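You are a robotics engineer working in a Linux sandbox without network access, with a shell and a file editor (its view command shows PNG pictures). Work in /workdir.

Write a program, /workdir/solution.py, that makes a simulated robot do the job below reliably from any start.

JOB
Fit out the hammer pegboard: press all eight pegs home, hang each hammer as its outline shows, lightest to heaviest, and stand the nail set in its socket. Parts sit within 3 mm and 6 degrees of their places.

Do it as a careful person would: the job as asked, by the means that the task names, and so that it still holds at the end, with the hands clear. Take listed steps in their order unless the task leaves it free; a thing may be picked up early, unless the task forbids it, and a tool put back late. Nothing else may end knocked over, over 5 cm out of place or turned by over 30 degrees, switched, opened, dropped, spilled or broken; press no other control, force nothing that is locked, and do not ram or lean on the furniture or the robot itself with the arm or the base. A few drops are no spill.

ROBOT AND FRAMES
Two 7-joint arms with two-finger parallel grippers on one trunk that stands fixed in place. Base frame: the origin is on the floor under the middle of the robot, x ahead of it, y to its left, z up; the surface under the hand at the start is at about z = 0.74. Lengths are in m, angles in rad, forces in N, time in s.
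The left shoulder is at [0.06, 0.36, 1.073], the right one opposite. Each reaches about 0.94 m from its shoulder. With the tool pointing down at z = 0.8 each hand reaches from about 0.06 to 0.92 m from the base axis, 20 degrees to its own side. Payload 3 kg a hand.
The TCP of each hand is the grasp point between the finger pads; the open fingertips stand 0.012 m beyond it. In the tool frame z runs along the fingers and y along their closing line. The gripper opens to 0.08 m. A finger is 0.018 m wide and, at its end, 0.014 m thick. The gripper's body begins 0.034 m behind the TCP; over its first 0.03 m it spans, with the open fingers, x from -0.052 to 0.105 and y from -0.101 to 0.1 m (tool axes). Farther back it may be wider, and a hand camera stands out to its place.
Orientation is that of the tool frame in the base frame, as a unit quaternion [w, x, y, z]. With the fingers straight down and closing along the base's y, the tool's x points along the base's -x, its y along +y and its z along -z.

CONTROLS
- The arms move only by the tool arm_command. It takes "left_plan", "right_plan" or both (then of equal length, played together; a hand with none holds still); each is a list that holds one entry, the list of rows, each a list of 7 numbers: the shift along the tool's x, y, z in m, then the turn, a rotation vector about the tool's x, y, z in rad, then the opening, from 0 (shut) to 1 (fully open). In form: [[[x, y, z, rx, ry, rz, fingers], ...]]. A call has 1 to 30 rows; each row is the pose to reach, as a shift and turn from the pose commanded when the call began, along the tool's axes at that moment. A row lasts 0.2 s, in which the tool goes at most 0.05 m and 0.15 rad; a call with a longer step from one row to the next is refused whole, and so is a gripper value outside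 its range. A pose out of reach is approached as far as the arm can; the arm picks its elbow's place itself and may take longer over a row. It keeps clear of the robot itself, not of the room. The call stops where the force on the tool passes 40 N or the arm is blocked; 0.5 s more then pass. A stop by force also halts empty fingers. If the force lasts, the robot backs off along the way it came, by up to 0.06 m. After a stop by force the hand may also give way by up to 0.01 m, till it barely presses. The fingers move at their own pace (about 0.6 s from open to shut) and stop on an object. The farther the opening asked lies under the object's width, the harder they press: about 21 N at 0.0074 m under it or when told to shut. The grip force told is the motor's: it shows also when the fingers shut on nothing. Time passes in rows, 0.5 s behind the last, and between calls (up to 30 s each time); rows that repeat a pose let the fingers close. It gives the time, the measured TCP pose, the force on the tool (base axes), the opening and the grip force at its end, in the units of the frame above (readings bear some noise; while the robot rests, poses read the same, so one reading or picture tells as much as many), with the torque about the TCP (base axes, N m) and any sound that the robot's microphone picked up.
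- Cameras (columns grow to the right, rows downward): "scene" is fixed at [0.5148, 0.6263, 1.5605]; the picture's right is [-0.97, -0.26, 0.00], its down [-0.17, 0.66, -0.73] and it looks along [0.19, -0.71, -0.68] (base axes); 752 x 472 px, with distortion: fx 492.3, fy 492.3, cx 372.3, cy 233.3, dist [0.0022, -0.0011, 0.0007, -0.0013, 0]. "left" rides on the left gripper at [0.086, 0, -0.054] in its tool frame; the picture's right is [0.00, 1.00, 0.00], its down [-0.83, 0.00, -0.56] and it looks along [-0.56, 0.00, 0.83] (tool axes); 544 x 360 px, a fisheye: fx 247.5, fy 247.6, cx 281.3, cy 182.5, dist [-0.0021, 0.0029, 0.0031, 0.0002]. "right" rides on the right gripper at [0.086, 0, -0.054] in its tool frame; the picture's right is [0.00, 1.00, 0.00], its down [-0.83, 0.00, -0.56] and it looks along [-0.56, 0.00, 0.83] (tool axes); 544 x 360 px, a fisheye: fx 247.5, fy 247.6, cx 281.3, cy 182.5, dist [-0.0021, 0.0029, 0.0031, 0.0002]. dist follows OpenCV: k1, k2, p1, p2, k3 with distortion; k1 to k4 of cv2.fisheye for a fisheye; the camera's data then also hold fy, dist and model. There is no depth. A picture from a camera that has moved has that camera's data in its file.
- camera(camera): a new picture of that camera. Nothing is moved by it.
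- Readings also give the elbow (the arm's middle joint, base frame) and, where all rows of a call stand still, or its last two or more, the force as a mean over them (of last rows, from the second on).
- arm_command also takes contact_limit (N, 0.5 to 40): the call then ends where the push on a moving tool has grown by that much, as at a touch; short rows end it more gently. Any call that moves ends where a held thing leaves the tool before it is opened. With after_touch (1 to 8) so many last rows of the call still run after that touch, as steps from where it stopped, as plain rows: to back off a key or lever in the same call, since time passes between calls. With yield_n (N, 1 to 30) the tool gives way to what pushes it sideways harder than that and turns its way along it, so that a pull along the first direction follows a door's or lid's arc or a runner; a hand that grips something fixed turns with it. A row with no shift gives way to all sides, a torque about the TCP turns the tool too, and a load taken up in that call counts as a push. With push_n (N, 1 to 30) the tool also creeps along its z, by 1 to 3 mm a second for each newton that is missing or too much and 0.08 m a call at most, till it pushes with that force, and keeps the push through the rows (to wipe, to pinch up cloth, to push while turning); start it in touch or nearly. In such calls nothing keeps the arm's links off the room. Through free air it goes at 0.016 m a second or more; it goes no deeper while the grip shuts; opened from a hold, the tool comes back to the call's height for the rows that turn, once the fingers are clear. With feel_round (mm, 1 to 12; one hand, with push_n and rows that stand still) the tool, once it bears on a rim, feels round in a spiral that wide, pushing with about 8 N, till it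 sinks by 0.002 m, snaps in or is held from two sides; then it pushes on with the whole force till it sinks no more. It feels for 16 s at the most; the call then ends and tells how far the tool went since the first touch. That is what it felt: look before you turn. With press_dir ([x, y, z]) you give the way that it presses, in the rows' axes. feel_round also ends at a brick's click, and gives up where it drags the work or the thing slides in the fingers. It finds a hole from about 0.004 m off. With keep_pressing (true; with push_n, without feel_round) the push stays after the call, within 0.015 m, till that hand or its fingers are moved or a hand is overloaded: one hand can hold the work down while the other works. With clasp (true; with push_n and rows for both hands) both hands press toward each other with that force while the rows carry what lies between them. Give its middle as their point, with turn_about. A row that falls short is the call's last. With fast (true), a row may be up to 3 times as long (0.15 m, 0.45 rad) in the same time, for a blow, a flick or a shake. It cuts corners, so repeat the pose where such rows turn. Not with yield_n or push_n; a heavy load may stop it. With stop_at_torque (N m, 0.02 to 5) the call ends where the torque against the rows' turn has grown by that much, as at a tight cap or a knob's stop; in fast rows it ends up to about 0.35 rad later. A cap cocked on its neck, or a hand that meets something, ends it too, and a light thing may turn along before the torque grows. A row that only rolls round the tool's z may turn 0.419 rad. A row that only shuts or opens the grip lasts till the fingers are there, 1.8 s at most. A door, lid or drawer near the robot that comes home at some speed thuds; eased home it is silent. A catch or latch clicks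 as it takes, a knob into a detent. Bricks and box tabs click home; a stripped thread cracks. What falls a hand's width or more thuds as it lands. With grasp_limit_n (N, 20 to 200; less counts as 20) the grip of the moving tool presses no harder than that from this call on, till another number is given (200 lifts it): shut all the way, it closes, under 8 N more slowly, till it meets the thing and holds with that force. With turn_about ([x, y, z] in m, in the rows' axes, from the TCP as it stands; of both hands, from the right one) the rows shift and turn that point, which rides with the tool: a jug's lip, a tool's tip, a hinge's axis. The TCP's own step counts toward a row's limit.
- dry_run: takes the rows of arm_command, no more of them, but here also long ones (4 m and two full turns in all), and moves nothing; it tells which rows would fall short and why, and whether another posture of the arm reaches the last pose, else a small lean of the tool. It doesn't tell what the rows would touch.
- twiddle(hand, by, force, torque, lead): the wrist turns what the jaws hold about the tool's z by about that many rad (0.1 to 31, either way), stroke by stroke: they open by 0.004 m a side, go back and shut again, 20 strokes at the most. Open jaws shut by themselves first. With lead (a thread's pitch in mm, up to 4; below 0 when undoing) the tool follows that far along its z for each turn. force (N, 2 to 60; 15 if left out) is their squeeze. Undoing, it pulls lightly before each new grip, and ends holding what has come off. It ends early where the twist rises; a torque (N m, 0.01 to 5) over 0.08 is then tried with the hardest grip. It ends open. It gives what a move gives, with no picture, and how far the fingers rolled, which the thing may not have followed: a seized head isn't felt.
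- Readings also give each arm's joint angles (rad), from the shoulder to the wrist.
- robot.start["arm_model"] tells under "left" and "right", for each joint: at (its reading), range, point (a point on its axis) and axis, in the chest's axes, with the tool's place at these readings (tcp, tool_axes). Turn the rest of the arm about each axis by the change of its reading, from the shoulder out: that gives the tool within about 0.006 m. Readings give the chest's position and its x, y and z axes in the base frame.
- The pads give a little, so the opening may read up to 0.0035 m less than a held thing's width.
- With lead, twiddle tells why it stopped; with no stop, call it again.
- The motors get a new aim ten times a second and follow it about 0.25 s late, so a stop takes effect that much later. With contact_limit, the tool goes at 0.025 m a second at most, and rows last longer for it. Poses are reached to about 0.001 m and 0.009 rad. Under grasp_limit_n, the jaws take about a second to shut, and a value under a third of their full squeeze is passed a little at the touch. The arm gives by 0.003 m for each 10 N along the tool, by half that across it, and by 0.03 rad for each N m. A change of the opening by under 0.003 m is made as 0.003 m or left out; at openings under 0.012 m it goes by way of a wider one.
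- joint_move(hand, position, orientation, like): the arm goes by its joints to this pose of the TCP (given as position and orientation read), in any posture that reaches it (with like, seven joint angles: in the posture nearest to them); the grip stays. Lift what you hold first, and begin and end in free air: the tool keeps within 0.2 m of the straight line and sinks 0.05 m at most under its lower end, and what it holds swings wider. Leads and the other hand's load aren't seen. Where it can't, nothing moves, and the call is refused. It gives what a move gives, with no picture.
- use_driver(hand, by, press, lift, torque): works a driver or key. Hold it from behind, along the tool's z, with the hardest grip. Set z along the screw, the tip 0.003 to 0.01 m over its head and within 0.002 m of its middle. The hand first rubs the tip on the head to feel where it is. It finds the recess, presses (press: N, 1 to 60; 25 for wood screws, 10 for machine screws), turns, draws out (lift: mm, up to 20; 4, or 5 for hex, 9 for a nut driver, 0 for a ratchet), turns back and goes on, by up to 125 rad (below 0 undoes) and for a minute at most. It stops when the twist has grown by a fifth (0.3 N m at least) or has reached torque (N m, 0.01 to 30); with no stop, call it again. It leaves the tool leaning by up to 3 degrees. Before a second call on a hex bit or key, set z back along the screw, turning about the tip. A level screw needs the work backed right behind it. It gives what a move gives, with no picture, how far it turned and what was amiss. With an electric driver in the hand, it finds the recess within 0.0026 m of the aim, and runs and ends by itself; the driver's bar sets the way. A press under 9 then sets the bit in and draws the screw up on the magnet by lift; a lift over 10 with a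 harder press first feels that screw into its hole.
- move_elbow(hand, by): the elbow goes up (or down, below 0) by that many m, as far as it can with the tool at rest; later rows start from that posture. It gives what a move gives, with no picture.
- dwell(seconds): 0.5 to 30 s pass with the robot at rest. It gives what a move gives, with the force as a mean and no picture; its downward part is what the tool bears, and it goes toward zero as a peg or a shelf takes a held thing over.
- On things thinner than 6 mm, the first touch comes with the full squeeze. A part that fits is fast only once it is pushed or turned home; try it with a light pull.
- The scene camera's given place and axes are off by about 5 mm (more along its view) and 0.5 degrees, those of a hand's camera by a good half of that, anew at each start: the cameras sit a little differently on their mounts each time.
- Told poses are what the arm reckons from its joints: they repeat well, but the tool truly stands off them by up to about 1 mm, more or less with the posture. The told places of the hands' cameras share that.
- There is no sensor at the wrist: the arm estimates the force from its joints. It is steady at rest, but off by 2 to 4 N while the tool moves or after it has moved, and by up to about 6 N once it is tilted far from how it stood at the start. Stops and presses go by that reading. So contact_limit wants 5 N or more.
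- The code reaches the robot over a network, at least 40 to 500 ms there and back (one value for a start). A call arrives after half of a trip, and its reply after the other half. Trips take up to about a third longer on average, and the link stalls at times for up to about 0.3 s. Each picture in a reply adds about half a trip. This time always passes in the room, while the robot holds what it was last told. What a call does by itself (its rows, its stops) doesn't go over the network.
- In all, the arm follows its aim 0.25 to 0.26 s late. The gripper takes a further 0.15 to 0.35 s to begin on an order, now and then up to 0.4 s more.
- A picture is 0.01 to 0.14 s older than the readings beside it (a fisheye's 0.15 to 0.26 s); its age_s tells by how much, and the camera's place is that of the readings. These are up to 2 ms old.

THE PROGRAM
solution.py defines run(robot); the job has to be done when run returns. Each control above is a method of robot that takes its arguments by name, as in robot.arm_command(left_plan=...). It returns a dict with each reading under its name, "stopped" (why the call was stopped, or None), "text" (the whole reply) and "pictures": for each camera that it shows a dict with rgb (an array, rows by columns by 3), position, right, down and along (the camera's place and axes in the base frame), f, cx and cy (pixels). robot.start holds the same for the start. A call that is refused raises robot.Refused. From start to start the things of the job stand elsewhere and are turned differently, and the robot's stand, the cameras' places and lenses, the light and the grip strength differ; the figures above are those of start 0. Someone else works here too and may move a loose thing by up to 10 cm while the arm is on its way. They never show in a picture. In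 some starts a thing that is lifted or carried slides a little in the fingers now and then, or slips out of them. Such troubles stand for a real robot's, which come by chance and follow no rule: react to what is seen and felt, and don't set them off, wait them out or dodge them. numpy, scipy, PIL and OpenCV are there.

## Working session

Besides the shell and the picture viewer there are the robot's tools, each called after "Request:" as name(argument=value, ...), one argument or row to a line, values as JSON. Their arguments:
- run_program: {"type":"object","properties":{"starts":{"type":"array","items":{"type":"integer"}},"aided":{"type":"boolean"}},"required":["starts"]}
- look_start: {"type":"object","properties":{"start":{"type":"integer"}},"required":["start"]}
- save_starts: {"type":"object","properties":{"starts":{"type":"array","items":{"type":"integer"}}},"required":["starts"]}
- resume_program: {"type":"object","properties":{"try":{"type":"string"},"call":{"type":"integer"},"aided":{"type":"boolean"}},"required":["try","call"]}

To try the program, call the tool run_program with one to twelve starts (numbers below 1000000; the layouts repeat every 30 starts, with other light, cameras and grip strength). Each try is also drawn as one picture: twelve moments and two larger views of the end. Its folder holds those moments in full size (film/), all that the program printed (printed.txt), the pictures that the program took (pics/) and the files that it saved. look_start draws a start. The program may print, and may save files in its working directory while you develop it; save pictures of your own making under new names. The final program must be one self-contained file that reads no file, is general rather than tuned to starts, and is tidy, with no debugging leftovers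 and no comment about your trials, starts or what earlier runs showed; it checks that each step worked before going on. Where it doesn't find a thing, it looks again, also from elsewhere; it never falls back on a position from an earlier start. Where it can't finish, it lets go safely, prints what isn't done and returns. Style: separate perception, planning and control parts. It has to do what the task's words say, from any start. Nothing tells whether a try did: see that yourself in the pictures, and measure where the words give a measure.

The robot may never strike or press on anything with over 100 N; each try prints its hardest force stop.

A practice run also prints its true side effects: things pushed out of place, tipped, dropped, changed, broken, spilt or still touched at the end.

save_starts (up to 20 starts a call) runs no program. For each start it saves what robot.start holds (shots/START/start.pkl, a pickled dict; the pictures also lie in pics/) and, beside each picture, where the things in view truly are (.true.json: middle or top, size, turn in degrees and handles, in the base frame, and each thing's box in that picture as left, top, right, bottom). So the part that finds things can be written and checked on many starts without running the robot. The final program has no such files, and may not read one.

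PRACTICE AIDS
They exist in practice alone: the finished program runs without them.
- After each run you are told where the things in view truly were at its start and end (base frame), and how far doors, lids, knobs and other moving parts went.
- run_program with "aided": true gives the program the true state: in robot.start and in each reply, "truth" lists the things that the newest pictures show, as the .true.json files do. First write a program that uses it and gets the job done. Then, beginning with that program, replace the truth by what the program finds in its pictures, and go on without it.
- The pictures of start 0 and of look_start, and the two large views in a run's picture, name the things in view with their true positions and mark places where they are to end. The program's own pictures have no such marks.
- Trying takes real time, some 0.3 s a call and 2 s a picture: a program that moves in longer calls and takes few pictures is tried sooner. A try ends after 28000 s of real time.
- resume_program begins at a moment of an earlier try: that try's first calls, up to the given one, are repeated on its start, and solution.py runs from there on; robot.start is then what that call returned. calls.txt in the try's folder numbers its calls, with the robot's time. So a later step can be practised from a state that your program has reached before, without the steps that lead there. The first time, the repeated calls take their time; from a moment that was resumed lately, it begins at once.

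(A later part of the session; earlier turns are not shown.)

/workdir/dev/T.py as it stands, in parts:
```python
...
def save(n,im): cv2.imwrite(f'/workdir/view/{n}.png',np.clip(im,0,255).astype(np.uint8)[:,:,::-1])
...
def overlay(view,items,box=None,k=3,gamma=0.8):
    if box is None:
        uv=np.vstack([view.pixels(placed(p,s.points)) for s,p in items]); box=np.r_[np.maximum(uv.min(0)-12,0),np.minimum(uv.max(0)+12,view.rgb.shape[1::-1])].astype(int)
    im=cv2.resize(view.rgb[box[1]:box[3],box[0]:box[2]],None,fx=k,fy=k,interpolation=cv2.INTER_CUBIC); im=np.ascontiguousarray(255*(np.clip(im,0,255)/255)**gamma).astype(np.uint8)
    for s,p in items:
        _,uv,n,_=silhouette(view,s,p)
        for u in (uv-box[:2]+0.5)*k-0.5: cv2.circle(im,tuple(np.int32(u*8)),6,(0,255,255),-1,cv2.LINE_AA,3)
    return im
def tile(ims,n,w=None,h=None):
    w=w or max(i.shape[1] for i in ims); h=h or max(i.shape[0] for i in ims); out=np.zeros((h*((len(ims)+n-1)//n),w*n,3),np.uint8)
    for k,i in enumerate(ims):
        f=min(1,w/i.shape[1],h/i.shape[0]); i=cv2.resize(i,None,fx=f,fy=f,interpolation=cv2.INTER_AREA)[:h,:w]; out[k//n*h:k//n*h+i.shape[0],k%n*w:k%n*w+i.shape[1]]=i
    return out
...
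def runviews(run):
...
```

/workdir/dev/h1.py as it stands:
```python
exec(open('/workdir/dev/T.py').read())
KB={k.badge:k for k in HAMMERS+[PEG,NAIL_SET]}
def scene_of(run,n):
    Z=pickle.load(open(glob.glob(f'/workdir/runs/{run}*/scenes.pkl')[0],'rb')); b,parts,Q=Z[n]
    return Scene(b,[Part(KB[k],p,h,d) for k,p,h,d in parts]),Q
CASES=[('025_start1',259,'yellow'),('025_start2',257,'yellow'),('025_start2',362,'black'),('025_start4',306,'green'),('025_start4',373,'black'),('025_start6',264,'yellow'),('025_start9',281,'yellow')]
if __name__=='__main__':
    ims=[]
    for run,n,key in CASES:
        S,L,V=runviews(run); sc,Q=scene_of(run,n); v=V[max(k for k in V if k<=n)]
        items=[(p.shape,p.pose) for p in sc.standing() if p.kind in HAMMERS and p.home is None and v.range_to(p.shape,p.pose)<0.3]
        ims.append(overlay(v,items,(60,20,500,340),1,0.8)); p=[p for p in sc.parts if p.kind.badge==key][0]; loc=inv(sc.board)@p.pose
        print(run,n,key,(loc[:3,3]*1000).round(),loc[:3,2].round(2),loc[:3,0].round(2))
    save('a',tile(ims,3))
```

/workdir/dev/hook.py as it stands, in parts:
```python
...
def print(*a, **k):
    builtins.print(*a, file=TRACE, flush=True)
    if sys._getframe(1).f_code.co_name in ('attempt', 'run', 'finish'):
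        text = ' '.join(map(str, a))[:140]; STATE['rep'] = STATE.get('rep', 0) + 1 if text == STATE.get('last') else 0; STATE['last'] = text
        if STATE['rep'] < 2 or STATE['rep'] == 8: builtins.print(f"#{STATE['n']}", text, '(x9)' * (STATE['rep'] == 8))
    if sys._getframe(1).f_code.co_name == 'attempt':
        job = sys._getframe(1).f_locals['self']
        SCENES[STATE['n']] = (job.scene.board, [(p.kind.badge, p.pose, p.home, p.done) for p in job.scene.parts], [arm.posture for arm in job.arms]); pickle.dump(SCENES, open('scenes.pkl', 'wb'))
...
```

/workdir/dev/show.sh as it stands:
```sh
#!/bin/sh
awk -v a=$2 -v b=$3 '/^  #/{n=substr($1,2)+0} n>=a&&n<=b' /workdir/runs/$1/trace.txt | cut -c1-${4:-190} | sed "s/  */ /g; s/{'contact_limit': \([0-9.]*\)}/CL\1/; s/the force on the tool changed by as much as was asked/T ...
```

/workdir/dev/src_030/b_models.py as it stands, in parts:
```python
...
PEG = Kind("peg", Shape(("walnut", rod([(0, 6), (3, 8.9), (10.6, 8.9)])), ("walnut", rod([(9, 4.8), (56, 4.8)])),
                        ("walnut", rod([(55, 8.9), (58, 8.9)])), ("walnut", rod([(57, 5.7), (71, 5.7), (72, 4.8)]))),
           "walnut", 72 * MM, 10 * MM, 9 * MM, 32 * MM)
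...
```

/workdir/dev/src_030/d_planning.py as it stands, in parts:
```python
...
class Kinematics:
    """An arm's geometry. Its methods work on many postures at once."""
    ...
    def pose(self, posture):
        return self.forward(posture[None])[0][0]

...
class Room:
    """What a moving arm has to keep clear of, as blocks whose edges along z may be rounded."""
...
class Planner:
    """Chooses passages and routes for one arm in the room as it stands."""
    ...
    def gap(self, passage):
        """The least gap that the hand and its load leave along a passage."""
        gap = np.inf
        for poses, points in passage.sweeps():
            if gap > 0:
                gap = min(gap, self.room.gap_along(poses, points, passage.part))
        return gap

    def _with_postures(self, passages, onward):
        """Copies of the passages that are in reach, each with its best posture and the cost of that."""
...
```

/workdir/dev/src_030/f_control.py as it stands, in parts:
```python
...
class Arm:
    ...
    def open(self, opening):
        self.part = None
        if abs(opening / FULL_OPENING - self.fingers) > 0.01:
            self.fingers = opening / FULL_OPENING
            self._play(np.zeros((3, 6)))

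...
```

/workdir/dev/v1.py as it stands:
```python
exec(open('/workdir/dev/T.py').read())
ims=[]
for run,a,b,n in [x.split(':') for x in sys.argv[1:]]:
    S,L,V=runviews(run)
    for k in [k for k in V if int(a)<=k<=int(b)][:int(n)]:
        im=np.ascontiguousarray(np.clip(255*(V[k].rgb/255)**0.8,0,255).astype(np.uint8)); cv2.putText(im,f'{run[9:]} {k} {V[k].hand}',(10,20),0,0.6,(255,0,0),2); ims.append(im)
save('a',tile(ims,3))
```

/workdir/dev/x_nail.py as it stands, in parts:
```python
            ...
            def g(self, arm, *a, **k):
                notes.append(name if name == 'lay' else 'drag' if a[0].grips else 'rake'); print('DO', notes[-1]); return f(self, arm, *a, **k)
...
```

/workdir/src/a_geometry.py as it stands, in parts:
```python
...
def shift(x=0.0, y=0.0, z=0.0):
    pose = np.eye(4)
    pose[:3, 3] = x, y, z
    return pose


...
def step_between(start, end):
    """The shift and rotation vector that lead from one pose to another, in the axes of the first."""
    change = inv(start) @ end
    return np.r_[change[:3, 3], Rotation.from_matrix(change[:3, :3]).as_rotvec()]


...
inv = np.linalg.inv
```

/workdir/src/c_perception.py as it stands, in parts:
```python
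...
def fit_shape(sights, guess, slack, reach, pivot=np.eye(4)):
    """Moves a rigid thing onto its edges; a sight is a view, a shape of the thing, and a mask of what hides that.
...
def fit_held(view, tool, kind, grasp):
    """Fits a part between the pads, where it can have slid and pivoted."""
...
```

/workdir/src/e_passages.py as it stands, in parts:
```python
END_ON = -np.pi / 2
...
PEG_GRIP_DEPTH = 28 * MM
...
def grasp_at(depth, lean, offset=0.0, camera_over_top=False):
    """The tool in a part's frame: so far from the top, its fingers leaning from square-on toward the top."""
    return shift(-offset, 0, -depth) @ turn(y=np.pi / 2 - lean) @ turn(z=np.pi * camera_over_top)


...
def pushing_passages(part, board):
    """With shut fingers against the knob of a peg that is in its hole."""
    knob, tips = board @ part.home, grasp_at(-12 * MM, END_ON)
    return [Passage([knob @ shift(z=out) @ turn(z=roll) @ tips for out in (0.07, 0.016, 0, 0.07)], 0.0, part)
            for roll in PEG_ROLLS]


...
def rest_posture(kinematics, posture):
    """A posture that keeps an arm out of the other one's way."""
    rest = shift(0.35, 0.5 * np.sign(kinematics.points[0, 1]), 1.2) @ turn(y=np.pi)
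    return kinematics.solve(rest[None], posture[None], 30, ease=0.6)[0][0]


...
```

Request:
run_program(
  starts=[14,15,16,17,18,19],
  aided=true,
)

```text
start 14: the program ran to its end; ended at 1374 s after 694 calls; force stops 2, the hardest at 40 N; side effects: none; picture: runs/032_start14/film.png
truly, at the start (base frame, m): yellow tack hammer middle [0.74, -0.148, 0.748], turned -90.0 degrees; green curved claw hammer middle [0.696, -0.299, 0.751], turned -84.0 degrees; black straight claw hammer middle [0.671, 0.246, 0.752], turned -91.0 degrees; white cross peen hammer middle [0.687, 0.097, 0.753], turned -99.0 degrees; nail set middle [0.684, -0.384, 0.756], turned -90.0 degrees; hammer peg middle [0.622, 0.009, 0.782], turned -90.0 degrees; hammer peg middle [0.622, -0.039, 0.782], turned -90.0 degrees; hammer peg middle [0.664, 0.009, 0.782], turned -90.0 degrees; hammer peg middle [0.664, -0.039, 0.782], turned -90.0 degrees; hammer peg middle [0.706, 0.009, 0.782], turned -90.0 degrees; hammer peg middle [0.706, -0.039, 0.782], turned -90.0 degrees; hammer peg middle [0.748, 0.009, 0.782], turned -90.0 degrees; hammer peg middle [0.748, -0.039, 0.782], turned -90.0 degrees
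truly, at the end (base frame, m): yellow tack hammer middle [0.856, 0.189, 0.917], turned -90.0 degrees; green curved claw hammer middle [0.853, 0.071, 0.905], turned -90.0 degrees; black straight claw hammer middle [0.854, -0.071, 0.9], turned -89.0 degrees; white cross peen hammer middle [0.851, -0.194, 0.909], turned -90.0 degrees; nail set middle [0.839, -0.258, 0.877], turned -91.0 degrees; hammer peg middle [0.848, 0.164, 1.008], turned 90.0 degrees; hammer peg middle [0.848, 0.206, 1.008], turned -90.0 degrees; hammer peg middle [0.848, 0.095, 1.006], turned 90.0 degrees; hammer peg middle [0.848, 0.048, 1.001], turned 89.0 degrees; hammer peg middle [0.848, -0.044, 1.0], turned 90.0 degrees; hammer peg middle [0.848, -0.093, 1.007], turned 14.0 degrees; hammer peg middle [0.848, -0.215, 0.991], turned -88.0 degrees; hammer peg middle [0.848, -0.169, 0.991], turned -90.0 degrees
lay | #385 drop at [-137. -342.  113.]
lay | #428 drop at [-135. -369.   56.]
lay | #471 drop at [-135. -369.   83.]
 | #498 drop at [-137. -369.   61.]
 | #515 drop at [-136. -358.   92.]
#556 nail set: the fingers didn't close on it 
lay | #582 drop at [-135. -369.   31.]
lay | #623 drop at [-135. -369.   90.]
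#639 nail set: things lie otherwise than they did 
 | #650 drop at [-136. -369.   89.]
#694 Done: the pegs, the hammers and the nail set are home. 

#694 calls 694 t 1374.0 cpu 180.737442743

start 15: the program ran to its end; ended at 1292 s after 565 calls; force stops 0; side effects: none; picture: runs/032_start15/film.png
truly, at the start (base frame, m): yellow tack hammer middle [0.722, -0.228, 0.748], turned -95.0 degrees; green curved claw hammer middle [0.734, -0.378, 0.751], turned -83.0 degrees; black straight claw hammer middle [0.733, 0.171, 0.752], turned -91.0 degrees; white cross peen hammer middle [0.728, 0.008, 0.753], turned -72.0 degrees; nail set middle [0.734, -0.484, 0.756], turned -90.0 degrees; hammer peg middle [0.672, -0.091, 0.782], turned -90.0 degrees; hammer peg middle [0.672, -0.139, 0.782], turned -90.0 degrees; hammer peg middle [0.714, -0.091, 0.782], turned -90.0 degrees; hammer peg middle [0.714, -0.139, 0.782], turned -90.0 degrees; hammer peg middle [0.756, -0.091, 0.782], turned -90.0 degrees; hammer peg middle [0.756, -0.139, 0.782], turned -90.0 degrees; hammer peg middle [0.798, -0.091, 0.782], turned -90.0 degrees; hammer peg middle [0.798, -0.139, 0.782], turned -90.0 degrees
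truly, at the end (base frame, m): yellow tack hammer middle [0.906, 0.088, 0.917], turned -90.0 degrees; green curved claw hammer middle [0.904, -0.029, 0.905], turned -91.0 degrees; black straight claw hammer middle [0.903, -0.171, 0.901], turned -90.0 degrees; white cross peen hammer middle [0.9, -0.294, 0.909], turned -90.0 degrees; nail set middle [0.734, -0.577, 0.745], turned 169.0 degrees; hammer peg middle [0.898, 0.106, 1.008], turned 90.0 degrees; hammer peg middle [0.898, 0.064, 1.008], turned 58.0 degrees; hammer peg middle [0.898, -0.005, 1.006], turned 89.0 degrees; hammer peg middle [0.898, -0.051, 1.001], turned -141.0 degrees; hammer peg middle [0.898, -0.192, 1.007], turned 91.0 degrees; hammer peg middle [0.898, -0.143, 1.001], turned 90.0 degrees; hammer peg middle [0.898, -0.269, 0.991], turned -90.0 degrees; hammer peg middle [0.898, -0.315, 0.991], turned -89.0 degrees
lay lay | #409 drop at [-171. -324.  165.]
#428 nail set: things lie otherwise than they did 
lay | #469 drop at [-133. -369.   92.]
 | #486 drop at [-133. -369.   88.]
#505 nail set: no grasp takes it home 
#509 nail set: no grasp takes it home 
#531 nail set: no grasp takes it home (x9)
#565 Not done: nail set. 

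#565 calls 565 t 1291.5 cpu 306.013576351

start 16: the program ran to its end; ended at 1791 s after 828 calls; force stops 0; side effects: none; picture: runs/032_start16/film.png
truly, at the start (base frame, m): yellow tack hammer middle [0.758, -0.036, 0.748], turned -87.0 degrees; green curved claw hammer middle [0.753, -0.182, 0.751], turned -82.0 degrees; black straight claw hammer middle [0.744, 0.344, 0.752], turned -90.0 degrees; white cross peen hammer middle [0.731, 0.2, 0.753], turned -85.0 degrees; nail set middle [0.734, -0.284, 0.756], turned -90.0 degrees; hammer peg middle [0.672, 0.109, 0.782], turned -90.0 degrees; hammer peg middle [0.672, 0.061, 0.782], turned -90.0 degrees; hammer peg middle [0.714, 0.109, 0.782], turned -90.0 degrees; hammer peg middle [0.714, 0.061, 0.782], turned -90.0 degrees; hammer peg middle [0.756, 0.109, 0.782], turned -90.0 degrees; hammer peg middle [0.756, 0.061, 0.782], turned -90.0 degrees; hammer peg middle [0.798, 0.109, 0.782], turned -90.0 degrees; hammer peg middle [0.798, 0.061, 0.782], turned -90.0 degrees
truly, at the end (base frame, m): yellow tack hammer middle [0.758, -0.036, 0.748], turned -87.0 degrees; green curved claw hammer middle [0.903, 0.171, 0.904], turned -91.0 degrees; black straight claw hammer middle [0.903, 0.028, 0.9], turned -90.0 degrees; white cross peen hammer middle [0.901, -0.095, 0.909], turned -89.0 degrees; nail set middle [0.728, -0.279, 0.756], turned -59.0 degrees; hammer peg middle [0.898, -0.069, 0.991], turned -143.0 degrees; hammer peg middle [0.898, -0.115, 0.991], turned 91.0 degrees; hammer peg middle [0.898, 0.056, 1.0], turned -8.0 degrees; hammer peg middle [0.898, 0.008, 1.007], turned 92.0 degrees; hammer peg middle [0.898, 0.149, 1.001], turned 90.0 degrees;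 hammer peg middle [0.898, 0.195, 1.005], turned -90.0 degrees; hammer peg middle [0.898, 0.264, 1.008], turned 91.0 degrees; hammer peg middle [0.897, 0.305, 1.009], turned -91.0 degrees
#232 peg 1 from the left: it didn't snap in 
#232 peg 1 from the left: no way to push it 
#232 peg 1 from the left: no way to push it 
#232 peg 1 from the left: no way to push it (x9)
lay lay | #379 drop at [-136. -370.   96.]
#396 nail set: things lie otherwise than they did 
 | #412 drop at [-100. -262.  228.]
 | #439 drop at [-135. -370.   67.]
#459 nail set: things lie otherwise than they did 
 | #483 drop at [ -97. -249.  237.]
#513 nail set: the fingers didn't close on it 
#541 nail set: the fingers didn't close on it 
#557 nail set: things lie otherwise than they did 
#590 nail set: the fingers didn't close on it 
#599 nail set: no grasp takes it home 
rake drag drag drag rake rake drag lay | #635 drop at [-101. -244.  245.]
#657 nail set: it slipped out of the fingers 
 | #688 drop at [-135. -370.   89.]
#698 nail set: things lie otherwise than they did 
#704 nail set: things lie otherwise than they did 
#720 nail set: the fingers didn't close on it 
#741 nail set: things lie otherwise than they did 
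#747 nail set: things lie otherwise than they did 
#763 nail set: the fingers didn't close on it 
#792 nail set: things lie otherwise than they did 
#797 nail set: things lie otherwise than they did 
#811 peg 1 from the left: no way to push it 
#811 peg 1 from the left: no way to push it 
#811 peg 1 from the left: no way to push it (x9)
#828 Not done: peg 1 from the left, 4 oz tack hammer, nail set. 

#828 calls 828 t 1790.9 cpu 420.675397404

start 17: the program ran to its end; ended at 1307 s after 622 calls; force stops 0; side effects: none; picture: runs/032_start17/film.png
truly, at the start (base frame, m): yellow tack hammer middle [0.717, -0.15, 0.748], turned -90.0 degrees; green curved claw hammer middle [0.745, -0.279, 0.751], turned -100.0 degrees; black straight claw hammer middle [0.736, 0.26, 0.752], turned -90.0 degrees; white cross peen hammer middle [0.746, 0.123, 0.753], turned -82.0 degrees; nail set middle [0.734, -0.384, 0.756], turned -90.0 degrees; hammer peg middle [0.672, 0.009, 0.782], turned -90.0 degrees; hammer peg middle [0.672, -0.039, 0.782], turned -90.0 degrees; hammer peg middle [0.714, 0.009, 0.782], turned -90.0 degrees; hammer peg middle [0.714, -0.039, 0.782], turned -90.0 degrees; hammer peg middle [0.756, 0.009, 0.782], turned -90.0 degrees; hammer peg middle [0.756, -0.039, 0.782], turned -90.0 degrees; hammer peg middle [0.798, 0.009, 0.782], turned -90.0 degrees; hammer peg middle [0.798, -0.039, 0.782], turned -90.0 degrees
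truly, at the end (base frame, m): yellow tack hammer middle [0.907, 0.189, 0.917], turned -90.0 degrees; green curved claw hammer middle [0.905, 0.071, 0.905], turned -90.0 degrees; black straight claw hammer middle [0.904, -0.07, 0.901], turned -90.0 degrees; white cross peen hammer middle [0.9, -0.194, 0.909], turned -89.0 degrees; nail set middle [0.939, -0.462, 0.745], turned -94.0 degrees; hammer peg middle [0.898, 0.164, 1.008], turned 90.0 degrees; hammer peg middle [0.898, 0.206, 1.008], turned -90.0 degrees; hammer peg middle [0.898, 0.096, 1.006], turned 90.0 degrees; hammer peg middle [0.898, 0.049, 1.001], turned 89.0 degrees; hammer peg middle [0.898, -0.092, 1.007], turned 91.0 degrees; hammer peg middle [0.898, -0.043, 1.001], turned 90.0 degrees; hammer peg middle [0.898, -0.215, 0.991], turned -6.0 degrees; hammer peg middle [0.898, -0.169, 0.99], turned -83.0 degrees
lay lay lay lay | #448 drop at [-133. -320.  134.]
#467 nail set: things lie otherwise than they did 
rake rake | #500 drop at [-110. -289.  204.]
 | #524 drop at [-131. -369.   53.]
#544 nail set: things lie otherwise than they did 
 | #557 drop at [-133. -321.  133.]
#568 nail set: no grasp takes it home 
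#571 nail set: no grasp takes it home 
#592 nail set: no grasp takes it home (x9)
#622 Not done: nail set. 

#622 calls 622 t 1307.1 cpu 287.023670635

start 18: the program ran to its end; ended at 1399 s after 701 calls; force stops 0; side effects: none; picture: runs/032_start18/film.png
truly, at the start (base frame, m): yellow tack hammer middle [0.716, -0.043, 0.748], turned -90.0 degrees; green curved claw hammer middle [0.76, -0.173, 0.751], turned -91.0 degrees; black straight claw hammer middle [0.732, 0.399, 0.752], turned -90.0 degrees; white cross peen hammer middle [0.711, 0.197, 0.753], turned -98.0 degrees; nail set middle [0.734, -0.284, 0.756], turned -90.0 degrees; hammer peg middle [0.672, 0.109, 0.782], turned -90.0 degrees; hammer peg middle [0.672, 0.061, 0.782], turned -90.0 degrees; hammer peg middle [0.714, 0.109, 0.782], turned -90.0 degrees; hammer peg middle [0.714, 0.061, 0.782], turned -90.0 degrees; hammer peg middle [0.756, 0.109, 0.782], turned -90.0 degrees; hammer peg middle [0.756, 0.061, 0.782], turned -90.0 degrees; hammer peg middle [0.798, 0.109, 0.782], turned -90.0 degrees; hammer peg middle [0.798, 0.061, 0.782], turned -90.0 degrees
truly, at the end (base frame, m): yellow tack hammer middle [0.906, 0.289, 0.917], turned -90.0 degrees; green curved claw hammer middle [0.903, 0.171, 0.905], turned -90.0 degrees; black straight claw hammer middle [0.903, 0.029, 0.901], turned -90.0 degrees; white cross peen hammer middle [0.901, -0.095, 0.909], turned -89.0 degrees; nail set middle [0.889, -0.158, 0.877], turned -90.0 degrees; hammer peg middle [0.898, -0.069, 0.991], turned 92.0 degrees; hammer peg middle [0.898, -0.115, 0.991], turned 91.0 degrees; hammer peg middle [0.898, 0.056, 1.001], turned 39.0 degrees; hammer peg middle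 [0.898, 0.008, 1.007], turned 92.0 degrees; hammer peg middle [0.898, 0.148, 1.001], turned 90.0 degrees; hammer peg middle [0.898, 0.195, 1.006], turned -90.0 degrees; hammer peg middle [0.898, 0.306, 1.008], turned -91.0 degrees; hammer peg middle [0.898, 0.264, 1.008], turned 91.0 degrees
#179 peg 2 from the left: things lie otherwise than they did 
lay lay | #407 drop at [-105. -246.  243.]
 | #435 drop at [-136. -371.   88.]
 | #454 drop at [-129. -309.  162.]
#471 nail set: things lie otherwise than they did 
 | #485 drop at [-100. -265.  229.]
 | #514 drop at [-136. -370.   64.]
#541 nail set: things lie otherwise than they did 
#546 nail set: no grasp takes it home 
#552 nail set: things lie otherwise than they did 
#555 nail set: things lie otherwise than they did 
drag lay | #586 drop at [-135. -370.   43.]
 | #615 drop at [-136. -370.   57.]
 | #632 drop at [-136. -370.   89.]
#701 Done: the pegs, the hammers and the nail set are home. 
lay
#701 calls 701 t 1399.4 cpu 239.660034352

start 19: the program ran to its end; ended at 1398 s after 687 calls; force stops 0; side effects: none; picture: runs/032_start19/film.png
truly, at the start (base frame, m): yellow tack hammer middle [0.724, -0.146, 0.748], turned -94.0 degrees; green curved claw hammer middle [0.719, -0.273, 0.751], turned -90.0 degrees; black straight claw hammer middle [0.68, 0.266, 0.752], turned -89.0 degrees; white cross peen hammer middle [0.69, 0.124, 0.753], turned -97.0 degrees; nail set middle [0.684, -0.384, 0.756], turned -90.0 degrees; hammer peg middle [0.622, 0.009, 0.782], turned -90.0 degrees; hammer peg middle [0.622, -0.039, 0.782], turned -90.0 degrees; hammer peg middle [0.664, 0.009, 0.782], turned -90.0 degrees; hammer peg middle [0.664, -0.039, 0.782], turned -90.0 degrees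; hammer peg middle [0.706, 0.009, 0.782], turned -90.0 degrees; hammer peg middle [0.706, -0.039, 0.782], turned -90.0 degrees; hammer peg middle [0.748, 0.009, 0.782], turned -90.0 degrees; hammer peg middle [0.748, -0.039, 0.782], turned -90.0 degrees
truly, at the end (base frame, m): yellow tack hammer middle [0.856, 0.189, 0.917], turned -90.0 degrees; green curved claw hammer middle [0.853, 0.071, 0.905], turned -91.0 degrees; black straight claw hammer middle [0.854, -0.072, 0.9], turned -89.0 degrees; white cross peen hammer middle [0.852, -0.194, 0.909], turned -90.0 degrees; nail set middle [0.84, -0.258, 0.877], turned -180.0 degrees; hammer peg middle [0.848, 0.164, 1.008], turned 90.0 degrees; hammer peg middle [0.848, 0.206, 1.008], turned -90.0 degrees; hammer peg middle [0.848, 0.095, 1.006], turned 90.0 degrees; hammer peg middle [0.848, 0.048, 1.001], turned 89.0 degrees; hammer peg middle [0.848, -0.044, 1.0], turned 90.0 degrees; hammer peg middle [0.848, -0.093, 1.007], turned -8.0 degrees; hammer peg middle [0.848, -0.215, 0.991], turned -88.0 degrees; hammer peg middle [0.848, -0.169, 0.991], turned -90.0 degrees
lay drag | #399 drop at [-136. -370.   96.]
#419 nail set: things lie otherwise than they did 
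#422 nail set: things lie otherwise than they did 
 | #440 drop at [-135. -347.  101.]
lay | #493 drop at [-135. -369.   74.]
 | #519 drop at [ -97. -247.  240.]
 | #556 drop at [-100. -248.  244.]
 | #587 drop at [-134. -370.   68.]
 | #611 drop at [-135. -370.   92.]
 | #631 drop at [-100. -267.  230.]
#687 Done: the pegs, the hammers and the nail set are home. 

#687 calls 687 t 1398.0 cpu 147.059838661
```

```bash
cd /workdir; dev/show.sh 032_start16 216 233 230 | grep -v joint | head -40; echo; grep -n "passed its\|40 N\|blocked" runs/032_start14/trace.txt | cut -c1-200
```

```text
 #217 t=433 arm_c l [ 865.3 306. 1008. ] F[-0.2, -2.3, -0.7] o9.1 CL15 
fit_held walnut s=0.76 v=0.82 w=0.74 moved [-2.3 -0.4 0.3 -0.9 4.4 -0. ] err [ 1. -0.3 2.8] truth [ 872. 304. 1007.] yaw -90.0 tilt 90 (0.1s)
fit_board s=0.96 v=0.24 w=0.95 [922. 87.9 740.1] yaw -0.06 (0.2s)
gap 10.3
 #220 t=435 arm_c l [ 872. 309.3 1007.2] F[-0.2, -1.7, 0.0] o9.1 
 #221 t=437 arm_c l [ 876.7 308.6 1007. ] F[-0.3, -4.1, -0.2] o9.1 CL9.0 TOUCH 
 #222 t=439 arm_c l [ 876.7 308.6 1006.9] F[-12.2, -3.0, 1.4] o9.1 {'push_n': 12} 
 #223 t=445 arm_c l [ 884.6 305.5 1010.3] F[-0.8, -3.5, -1.6] o9.1 {'push_n': 12, 'feel_round': 4} it sank and bears again, or is held from two sides 
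 #224 t=449 arm_c l [ 886.3 305.8 1010. ] F[-27.4, -1.6, 1.2] o9.1 {'push_n': 28} 
 #225 t=455 arm_c l [ 889.9 306.4 1009.9] F[-28.3, -0.4, 0.0] o9.1 {'push_n': 30} 
 #226 t=457 arm_c l [ 890.1 306.3 1009.8] F[-1.9, -0.7, 0.3] o9.1 
fit_held walnut s=0.76 v=0.80 w=0.62 moved [ 1.6 0.2 0.8 0.5 -3.7 -0. ] err [0.3 2.1 1.1] truth [ 897. 304. 1009.] yaw -91.0 tilt 88 (0.1s)
 #229 t=460 arm_c l [ 889.5 304.8 1010. ] F[-0.1, -2.0, -0.4] o26.2 
 #230 t=462 arm_c l [ 814. 305.1 1009.4] F[1.3, -2.7, 0.3] o26.2 
fit_board s=0.98 v=0.27 w=0.98 [921.9 88. 740.2] yaw -0.02 (0.2s)
fit_placed walnut s=0.97 v=1.00 w=0.97 off [ 0.7 -0.1 -1.5 0.7 0.7 0. ] err [2.6 2.5 0.7] truth [ 897. 305. 1009.] yaw -91.0 tilt 88 (0.0s)
misplacement 0.54 (0.0s)
peg 1 from the left: it didn't snap in
best_choice None (0.2s)
peg 1 from the left: no way to push it
best_choice None (0.2s)
peg 1 from the left: no way to push it
best_choice None (0.2s)
peg 1 from the left: no way to push it
best_choice None (0.2s)
peg 1 from the left: no way to push it
best_choice None (0.2s)
peg 1 from the left: no way to push it
best_choice None (0.2s)
peg 1 from the left: no way to push it
best_choice None (0.2s)
peg 1 from the left: no way to push it
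best_choice None (0.2s)
peg 1 from the left: no way to push it
best_choice None (0.3s)
peg 1 from the left: no way to push it
plan_fetch None (0.6s)
plan_relay right cost 0.93 (3.6s)
 #233 t=474 arm_c r [ 349.9 -499.8 1200. ] F[-0.7, -2.5, -0.7] o43.0 

536:  #466 t=930 arm_c r [718.5 -14.5 773.6] F[-1.2, -2.0, 2.0] o10.0  the force on the tool passed its limit at 40 N (the readings are from after the stop) 
639:  #555 t=1108 arm_c r [719.1 -14.3 773.3] F[-3.5, -4.4, 1.1] o18.4  the force on the tool passed its limit at 40 N (the readings are from after the stop) 
```

```bash
cd /workdir; dev/show.sh 032_start16 490 600 150 | grep -v "joint\|^plan_\|^best_ch\|^gap\|^search" | head -70
```

```text
seen ['ye 0.88/1.00']
update red FOUND err [-0.7 0.7 0. ] truth [ 879. -187. 745.] yaw 152.0 tilt 89
DO rake
 #493 t=953 arm_c r [712.7 85.6 879.4] F[-1.3, -0.6, 1.2] o80.1 
seen ['re 0.99/1.00', 'ye 0.96/0.55']
update red [ 0. 0.6 -1.1 -2.6 -0. 0. ] err [-2.4 -0.3 0. ] truth [ 879. -187. 745.] yaw 152.0 tilt 89
 #498 t=960 arm_c r [ 822.1 -127.1 786.7] F[-1.9, 1.4, -0.7] o80.1 CL15 
 #499 t=964 arm_c r [ 838.5 -119.3 757.5] F[-1.6, -1.1, 0.9] o80.1 CL9.0 
 #500 t=971 arm_c r [ 739.7 -165.4 757.7] F[-0.6, 0.9, 0.9] o80.1 CL9.0 
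 #501 t=974 arm_c r [ 706.2 -181.2 817.5] F[-0.9, 0.2, -1.3] o80.1 
seen ['re 0.04/1.00']
update red [ 0.1 92.5 67. -18.2 -0.1 -0.1] err [-1.4 -0.6 0. ] truth [ 875. -196. 745.] yaw 171.0 tilt 89
DO drag
 #506 t=997 arm_c r [ 751. -233.5 892. ] F[-1.9, -0.2, 0.1] o35.3 
seen ['re 0.95/1.00', 'ye 0.96/0.39']
update red [ 0. -0.3 1.1 0.4 -0. -0. ] err [-0.3 -0.6 0. ] truth [ 875. -196. 745.] yaw 171.0 tilt 89
 #510 t=1002 arm_c r [ 825.3 -188.7 789.9] F[-1.7, -0.6, 0.9] o35.3 CL15 
 #511 t=1007 arm_c r [ 839.1 -191.3 757.2] F[-0.2, -1.9, 0.9] o35.3 CL9.0 
 #512 t=1009 arm_c r [ 839.1 -191.2 757.2] F[-0.4, -1.2, 1.3] o4.6 
 #513 t=1010 arm_c r [ 839.1 -191.2 757.2] F[-0.4, -1.2, 1.0] o34.7 
nail set: the fingers didn't close on it
 #514 t=1012 arm_c r [ 824.9 -188.5 789.6] F[-1.4, 1.6, 1.0] o34.7 
 #515 t=1014 arm_c r [ 809.9 -186.8 821.6] F[-2.9, -1.3, 1.1] o34.7 
seen 
update red LOST 
 #530 t=1040 arm_c r [ 814.4 -214.5 892.4] F[-1.6, 0.3, -1.1] o34.7 
seen ['ye 0.96/0.80']
update red FOUND err [-1.1 -1.4 0. ] truth [ 875. -196. 745.] yaw 172.0 tilt 89
DO drag
 #533 t=1058 arm_c r [ 797.1 -215.4 910.3] F[-2.3, -0.6, 0.8] o34.7 
seen ['re 0.91/1.00', 'ye 0.96/0.39']
update red [ 0. 0.2 -1. 0.3 -0. -0. ] err [-2. -0.8 0. ] truth [ 875. -196. 745.] yaw 172.0 tilt 89
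 #538 t=1064 arm_c r [ 823.6 -188.8 789.8] F[-0.8, -0.2, -0.3] o34.7 CL15 
 #539 t=1068 arm_c r [ 837.2 -191.1 756.7] F[-1.5, 0.6, -0.8] o34.7 CL9.0 
 #540 t=1070 arm_c r [ 837. -191.1 758.2] F[-1.9, -0.9, 2.0] o0.0 
 #541 t=1072 arm_c r [ 837. -191.2 757. ] F[-0.9, -2.2, 1.1] o35.0 
nail set: the fingers didn't close on it
 #542 t=1074 arm_c r [ 823.4 -189.3 789.5] F[-1.1, -0.1, -0.5] o35.0 
 #543 t=1075 arm_c r [ 811. -187.9 820.9] F[-0.8, -0.6, -1.8] o35.0 
seen 
update red FOUND err [-12.6 9.5 0. ] truth [ 880. -190. 745.] yaw 77.0 tilt 89
DO drag
seen ['re 0.48/1.00', 'ye 0.95/0.40']
update red [ 0. -5.8 13.5 -1.1 0. 0. ] err [-1.3 -0.6 0. ] truth [ 880. -190. 745.] yaw 77.0 tilt 89
nail set: things lie otherwise than they did
DO rake
 #558 t=1131 arm_c r [ 805.5 -164.9 822.3] F[-0.6, -0.1, -0.9] o80.1 
seen ['re 0.77/1.00', 'ye 0.96/0.64']
update red [ 0. 0.8 0.5 -0.7 0. -0. ] err [-0.8 -0.5 0. ] truth [ 880. -190. 745.] yaw 77.0 tilt 89
 #562 t=1137 arm_c r [ 812.1 -131.2 787.1] F[-2.7, 1.8, 0.7] o80.1 CL15 
 #563 t=1141 arm_c r [ 829.6 -124.1 757.5] F[-1.2, 1.4, 1.0] o80.1 CL9.0 
 #564 t=1148 arm_c r [ 765.9 -151.7 757.6] F[-0.9, 0.9, 0.8] o80.1 CL9.0 
 #565 t=1150 arm_c r [ 731.5 -166.1 816.6] F[-0.4, 2.7, -0.4] o80.1 
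seen ['re 0.04/1.00', 'ye 0.99/0.94']
update red [-0.3 42.4 54.7 -5.6 -0.2 0.2] err [-1.8 -0.8 0. ] truth [ 879. -193. 745.] yaw 82.0 tilt 89
DO rake
 #572 t=1174 arm_c r [ 805.6 -155.5 823.3] F[-0.2, 0.8, -0.1] o80.1 
seen ['re 0.98/1.00', 'ye 0.96/0.96']
update red [ 0. 0.9 -0.2 -0.6 0. -0. ] err [-1.9 -0.4 0. ] truth [ 879. -193. 745.] yaw 82.0 tilt 89
 #575 t=1177 arm_c r [ 812.1 -148.3 789.4] F[-1.2, 0.4, -0.3] o80.1 CL15 
 #576 t=1182 arm_c r [ 820. -141.5 757.1] F[-1.6, 0.9, 0.4] o80.1 CL9.0 
 #577 t=1188 arm_c r [ 770.9 -191.2 756.6] F[-1.5, -0.1, -0.2] o80.1 CL9.0 
 #578 t=1190 arm_c r [ 756.4 -205.9 823.5] F[-2.5, 1.6, 0.1] o80.1 
seen ['re 0.04/1.00', 'ye 0.96/0.66']
update red [ -0.3 58.7 40.6 -17.7 -0.1 0. ] err [-1.9 -1.4 0. ] truth [ 878. -205. 745.] yaw 100.0 tilt 89
DO drag
 #583 t=1211 arm_c r [ 770.1 -244.2 879.2] F[-0.6, 0.9, 0.1] o34.7 
seen ['re 0.97/1.00', 'ye 0.94/0.48']
update red [ 0. -0.1 -0.5 0.5 0. 0. ] err [-2.5 -1.2 0. ] truth [ 878. -205. 745.] yaw 100.0 tilt 89
 #587 t=1215 arm_c r [ 826. -215.3 789.3] F[-0.6, 0.5, 1.3] o34.7 CL15 
```

```bash
cd /workdir; dev/show.sh 032_start14 449 468 190 | grep -v "joint\|^plan_\|^best_ch\|^search"; echo ...;  dev/show.sh 032_start14 537 557 190 | grep -v "joint\|^plan_\|^best_ch\|^search"; grep -h "fit_held walnut" runs/03[012]*/trace.txt | awk '{print substr($3,3)}' | sort -n | awk '{a[NR]=$1} END{print NR, a[1],a[2],a[3],a[5],a[10],a[20],a[int(NR/2)]}'
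```

```text
 #453 t=904 arm_c r [723.6 -14.6 802.2] F[-2.8, -3.6, 0.8] o10.0 CL15 
 #454 t=909 arm_c r [723.4 -14.7 779.6] F[-0.7, -3.3, -1.4] o10.0 CL9.0 
 #455 t=910 arm_c r [723.4 -14.7 779.7] F[-0.8, -3.4, -0.9] o35.1 
 #456 t=913 arm_c r [714.6 -15.8 849.2] F[-0.7, -2.5, -0.7] o35.1 
seen ['re 0.99/1.00']
update red [ 4. 0.4 -0.3 -0.4 0. 0. ] err [-1.5 0.1 0. ] truth [680. -15. 765.] yaw 1.0 tilt 89
gap 1.5
 #464 t=925 arm_c r [714.7 -14.8 806.5] F[-3.1, -3.1, 0.8] o35.1 CL15 
 #465 t=929 arm_c r [719.5 -14.3 773.5] F[-2.0, -3.7, 4.3] o34.9 CL9.0 
 #466 t=930 arm_c r [718.5 -14.5 773.6] F[-1.2, -2.0, 2.0] o10.0 the force on the tool passed its limit at 40 N (the readings are from after the stop) 
 #467 t=932 arm_c r [718.7 -14.5 783.2] F[-1.5, -0.8, 0.9] o9.7 
 #468 t=933 arm_c r [719.2 -14.2 793.1] F[-0.8, -2.6, -2.6] o9.7 
...
 #537 t=1074 arm_c r [ 650.9 -420.8 754.2] F[-1.9, -0.5, 1.6] o34.9 CL9.0 
 #538 t=1077 arm_c r [ 650.9 -420.8 754.3] F[-1.8, -0.4, 1.7] o6.5 
 #539 t=1078 arm_c r [ 650.7 -420.8 764.1] F[0.1, -0.8, -0.8] o6.5 
 #540 t=1079 arm_c r [ 650.3 -421.2 775.1] F[-1.5, -1.6, -0.1] o6.5 
 #541 t=1081 arm_c r [ 650.1 -421.3 834.3] F[-0.6, -1.1, -0.3] o6.5 
DO lay
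fit_held red s=1.00 v=0.43 w=1.00 moved [ 0. -0.1 0.2 0.3 -0.3 0. ] err [-0.7 -0.2 0.6] truth [ 664. -419. 824.] yaw -81.0 tilt 89 (0.0s)
 #546 t=1089 arm_c r [665.2 -14.5 801.1] F[-0.7, -1.5, -1.1] o6.5 CL15 
 #547 t=1093 arm_c r [665.6 -15. 778.4] F[-3.0, -2.4, 0.8] o6.5 CL9.0 
 #548 t=1095 arm_c r [665.6 -15. 778.4] F[-3.1, -2.3, 1.6] o35.5 
 #549 t=1097 arm_c r [665.8 -15.1 848.9] F[-1.2, -4.2, -0.6] o35.5 
seen ['re 0.99/1.00']
update red [ 4. 0.1 0.1 -0.2 0. 0. ] err [-1.1 0. 0. ] truth [680. -15. 765.] yaw -90.0 tilt 89
gap 1.5
 #553 t=1102 arm_c r [714.6 -15. 806.4] F[-1.8, -2.6, 1.1] o35.5 CL15 
 #554 t=1107 arm_c r [719.6 -14.6 773.3] F[-4.3, -3.5, 4.1] o35.5 CL9.0 
 #555 t=1108 arm_c r [719.1 -14.3 773.3] F[-3.5, -4.4, 1.1] o18.4 the force on the tool passed its limit at 40 N (the readings are from after the stop) 
 #556 t=1109 arm_c r [719.2 -14.3 773.3] F[-2.9, -3.9, 0.3] o35.5 
nail set: the fingers didn't close on it
 #557 t=1111 arm_c r [714.8 -13.9 808.5] F[-1.1, -2.1, 0.4] o35.5 
193 0.73 0.76 0.76 0.78 0.85 0.88 0.94
```

```bash
cd /workdir; export OMP_NUM_THREADS=1; cat > dev/c7.py <<'EOF'
exec(open('/workdir/dev/h1.py').read().split('CASES=')[0])
run='032_start16'; sc,Q=scene_of(run,232); S,L,V=runviews(run); b=sc.board
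K={h:Kinematics(S['arm_model'][h],S['chest position']) for h in('left','right')}; PK={h:rest_posture(K[h],np.array(S[h+'_joint angles'])) for h in K}
part=[p for p in sc.parts if p.kind is PEG and not p.done][0]
P=Planner(K['left'],Q[0],Room(sc)); ps=pushing_passages(part,b)
print([round(P.gap(p)*1000,1) for p in ps], len(P._with_postures(ps,None)))
for p in ps[:2]: print([ (x[:3,3]*1000).round() for x in p.poses])
v=V[219]; g=grasp_at(PEG_GRIP_DEPTH,END_ON); ims=[]
f=fit_held(v,v.tool,PEG,g); print(f.support); ims.append(overlay(v,[(PEG.shape,f.pose)],k=6)); ims.append(overlay(v,[(PEG.shape,v.tool@inv(g))],k=6))
for sl in ([0.0015,0.0005,0.004,0.012,0.12,0],[0.0015,0.0005,0.004,0.012,0.03,0]):
  for reach in (10,6,4):
    f=fit_shape([(v,PEG.shape,0)],v.tool@inv(g),sl,reach,shift(*g[:3,3])); print(reach,round(f.support,2),round(f.weakest,2),(step_between(v.tool@inv(g)@shift(*g[:3,3]), f.pose@shift(*g[:3,3]))*[1e3,1e3,1e3,57.3,57.3,57.3]).round(1))
ims.append(overlay(v,[(PEG.shape,f.pose)],k=6))
save('a',tile(ims,3))
EOF
python3 dev/c7.py
```

```text
[np.float64(23.8), np.float64(23.8), np.float64(19.3), np.float64(19.4), np.float64(19.4), np.float64(19.3), np.float64(19.8), np.float64(19.8)] 0
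[array([ 781.,  306., 1008.]), array([ 835.,  306., 1008.]), array([ 851.,  306., 1008.]), array([ 781.,  306., 1008.])]
[array([ 781.,  306., 1008.]), array([ 835.,  306., 1008.]), array([ 851.,  306., 1008.]), array([ 781.,  306., 1008.])]
0.76173455
10 0.76 0.75 [-2.2 -0.4 -0.3 -0.9 -9.3  0. ]
6 0.64 0.51 [-3.1 -0.2 -0.6 -0.4 -6.3 -0. ]
4 0.61 0.47 [-3.  -0.2 -0.7 -0.4 -5.4 -0. ]
10 0.58 0.56 [ 0.8 -0.3  2.2 -0.7 -2.4  0. ]
6 0.48 0.3 [-1.  -0.4 -0.8 -0.  -2.   0. ]
4 0.5 0.33 [-0.7 -0.4 -0.7  0.1 -1.4  0. ]
```

View /workdir/view/a.png

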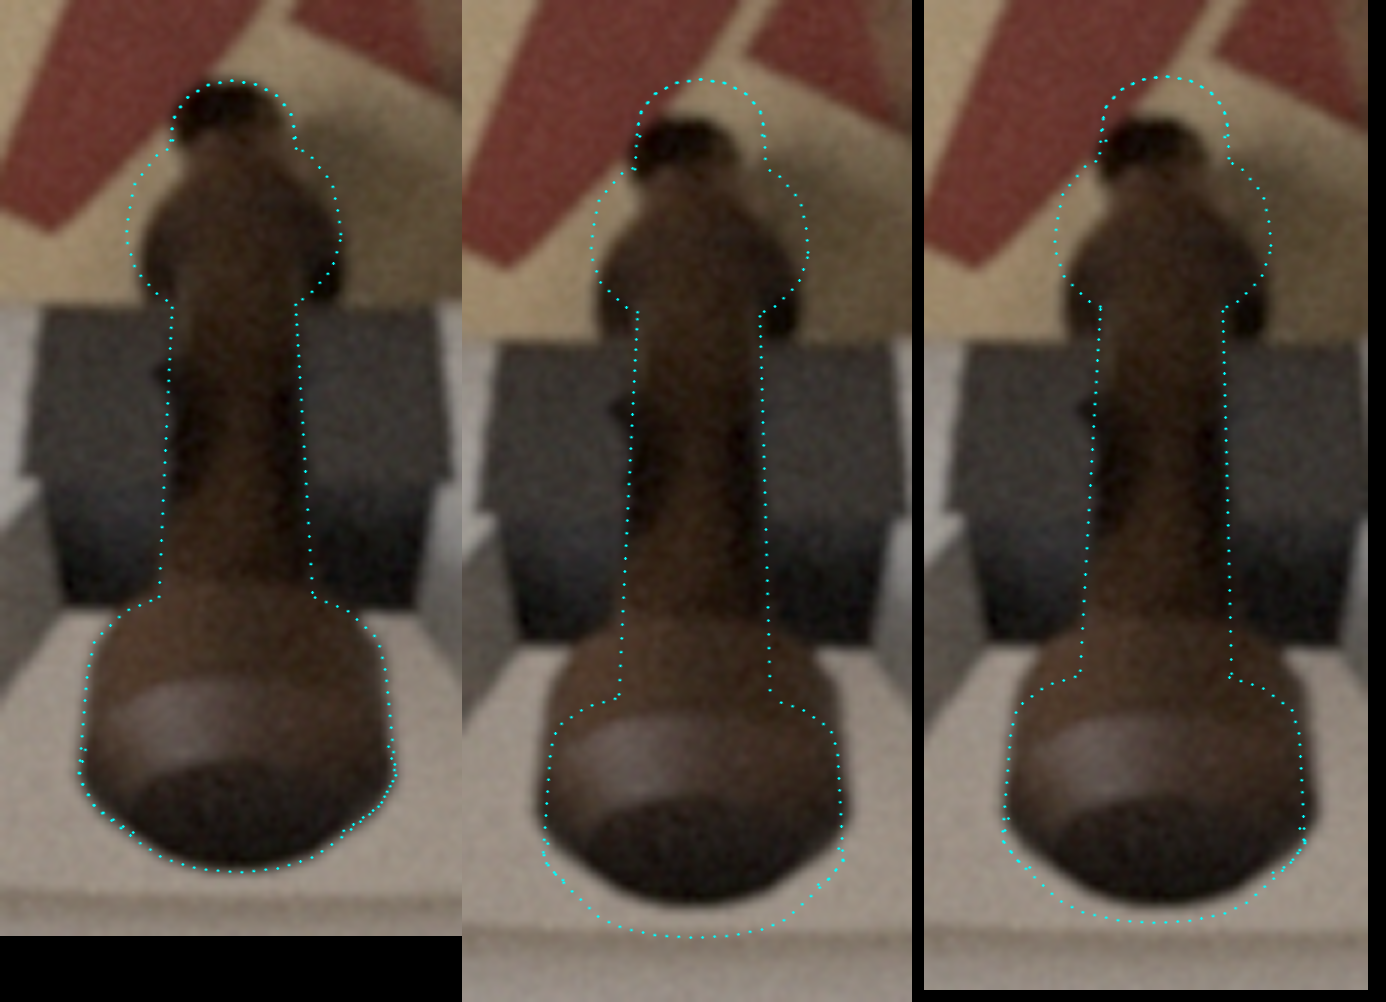

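```bash
cd /workdir; export OMP_NUM_THREADS=1; python3 dev/v1.py 032_start15:495:510:2 032_start17:560:575:2 032_start16:690:800:8; dev/show.sh 032_start16 690 800 150 | grep -v "joint\|^plan_\|^best_ch\|^gap\|^search\|CL15\|^seen $" | head -50
```

```text
update red FOUND err [ -2.7 0.4 -11. ] truth [ 728. -279. 756.] yaw -59.0 tilt 102
 #694 t=1447 arm_c r [739.2 -54.9 974.8] F[-1.6, -0.8, -1.1] o35.0 
seen ['re 0.28/1.00']
update red [ -0.3 -11. -1. 10.7 11.7 1.1] err [-1. -0.1 -0.2] truth [ 728. -279. 756.] yaw -59.0 tilt 102
nail set: things lie otherwise than they did
seen ['re 0.87/1.00', 'ye 0.99/0.29']
update red [-10.8 0.8 -0.6 -0.6 -11.7 -0.1] err [-0.7 0.4 0. ] truth [ 728. -279. 756.] yaw -59.0 tilt 102
nail set: things lie otherwise than they did
seen ['re 0.89/1.00']
update red [11. -0.8 -0.8 0.6 -0. 0. ] err [ -1.2 -0.2 -11. ] truth [ 728. -279. 756.] yaw -59.0 tilt 102
nail set: things lie otherwise than they did
seen ['re 0.84/1.00', 'ye 1.00/0.45']
update red [-11. 0.6 0.5 -0.1 -0. -0. ] err [-1.1 0.5 0. ] truth [ 728. -279. 756.] yaw -59.0 tilt 102
 #718 t=1536 arm_c r [ 768. -253.3 768.5] F[-0.6, 0.3, -1.2] o35.0 CL9.0 
 #719 t=1538 arm_c r [ 768. -253.3 768.5] F[-0.6, 0.3, -1.2] o0.0 
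 #720 t=1540 arm_c r [ 768. -253.3 768.5] F[-0.6, 0.2, -1.2] o35.0 
nail set: the fingers didn't close on it
 #721 t=1542 arm_c r [ 753.8 -261.5 798.6] F[-1.7, 0.2, 0.1] o35.0 
 #722 t=1543 arm_c r [ 738.9 -271.2 818.8] F[0.2, 0.5, 0.5] o35.0 
update red LOST 
update red FOUND err [-0.5 -0.6 -1.9] truth [ 728. -279. 756.] yaw -59.0 tilt 102
seen ['re 0.99/1.00']
update red [ 0. 0.3 -0.7 0.2 4.3 0. ] err [-0.6 -0.2 2. ] truth [ 728. -279. 756.] yaw -59.0 tilt 102
nail set: things lie otherwise than they did
seen ['re 0.87/1.00', 'ye 0.99/0.25']
update red [-10.7 1.5 -1. -0.9 -14.1 -0.1] err [-1. 0.5 0. ] truth [ 728. -279. 756.] yaw -59.0 tilt 102
nail set: things lie otherwise than they did
seen ['re 0.89/1.00']
update red [11. -1.1 -0.4 0.6 -0. 0. ] err [ -1. -0.2 -11. ] truth [ 728. -279. 756.] yaw -59.0 tilt 102
nail set: things lie otherwise than they did
seen ['re 0.83/1.00', 'ye 0.99/0.45']
update red [-11. 0.4 0.4 0.3 -0. -0. ] err [-1. 0.5 0. ] truth [ 728. -279. 756.] yaw -59.0 tilt 102
 #761 t=1652 arm_c r [ 768.2 -253.6 768.1] F[-1.7, 1.6, -1.1] o35.0 CL9.0 
 #762 t=1654 arm_c r [ 768.2 -253.6 768.2] F[-1.7, 1.6, -1.1] o0.0 
 #763 t=1656 arm_c r [ 768.2 -253.6 768.2] F[-1.6, 1.6, -1.1] o35.0 
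nail set: the fingers didn't close on it
 #764 t=1657 arm_c r [ 754. -262.2 799.1] F[-2.4, 0.4, 0.4] o35.0 
 #765 t=1659 arm_c r [ 739.4 -271.5 819.1] F[-0.8, -0.5, -0.4] o35.0 
seen ['ye 0.91/1.00']
update red LOST 
update red LOST 
seen ['ye 1.00/0.66']
update red FOUND err [-3.9 -2.2 0. ] truth [ 728. -279. 756.] yaw -59.0 tilt 102
seen ['re 0.73/1.00']
update red [ 0. -7.1 6.6 7.3 0. 0. ] err [2. 1.6 0. ] truth [ 728. -279. 756.] yaw -59.0 tilt 102
nail set: things lie otherwise than they did
 #793 t=1728 arm_c r [ 740.3 -268.7 824.5] F[-0.9, 1.0, 1.4] o19.9 
seen ['re 0.96/1.00']
update red [10.5 1.3 -4.6 -1.5 12.3 -0.2] err [-1. -0.2 0.6] truth [ 728. -279. 756.] yaw -59.0 tilt 102
nail set: things lie otherwise than they did
```

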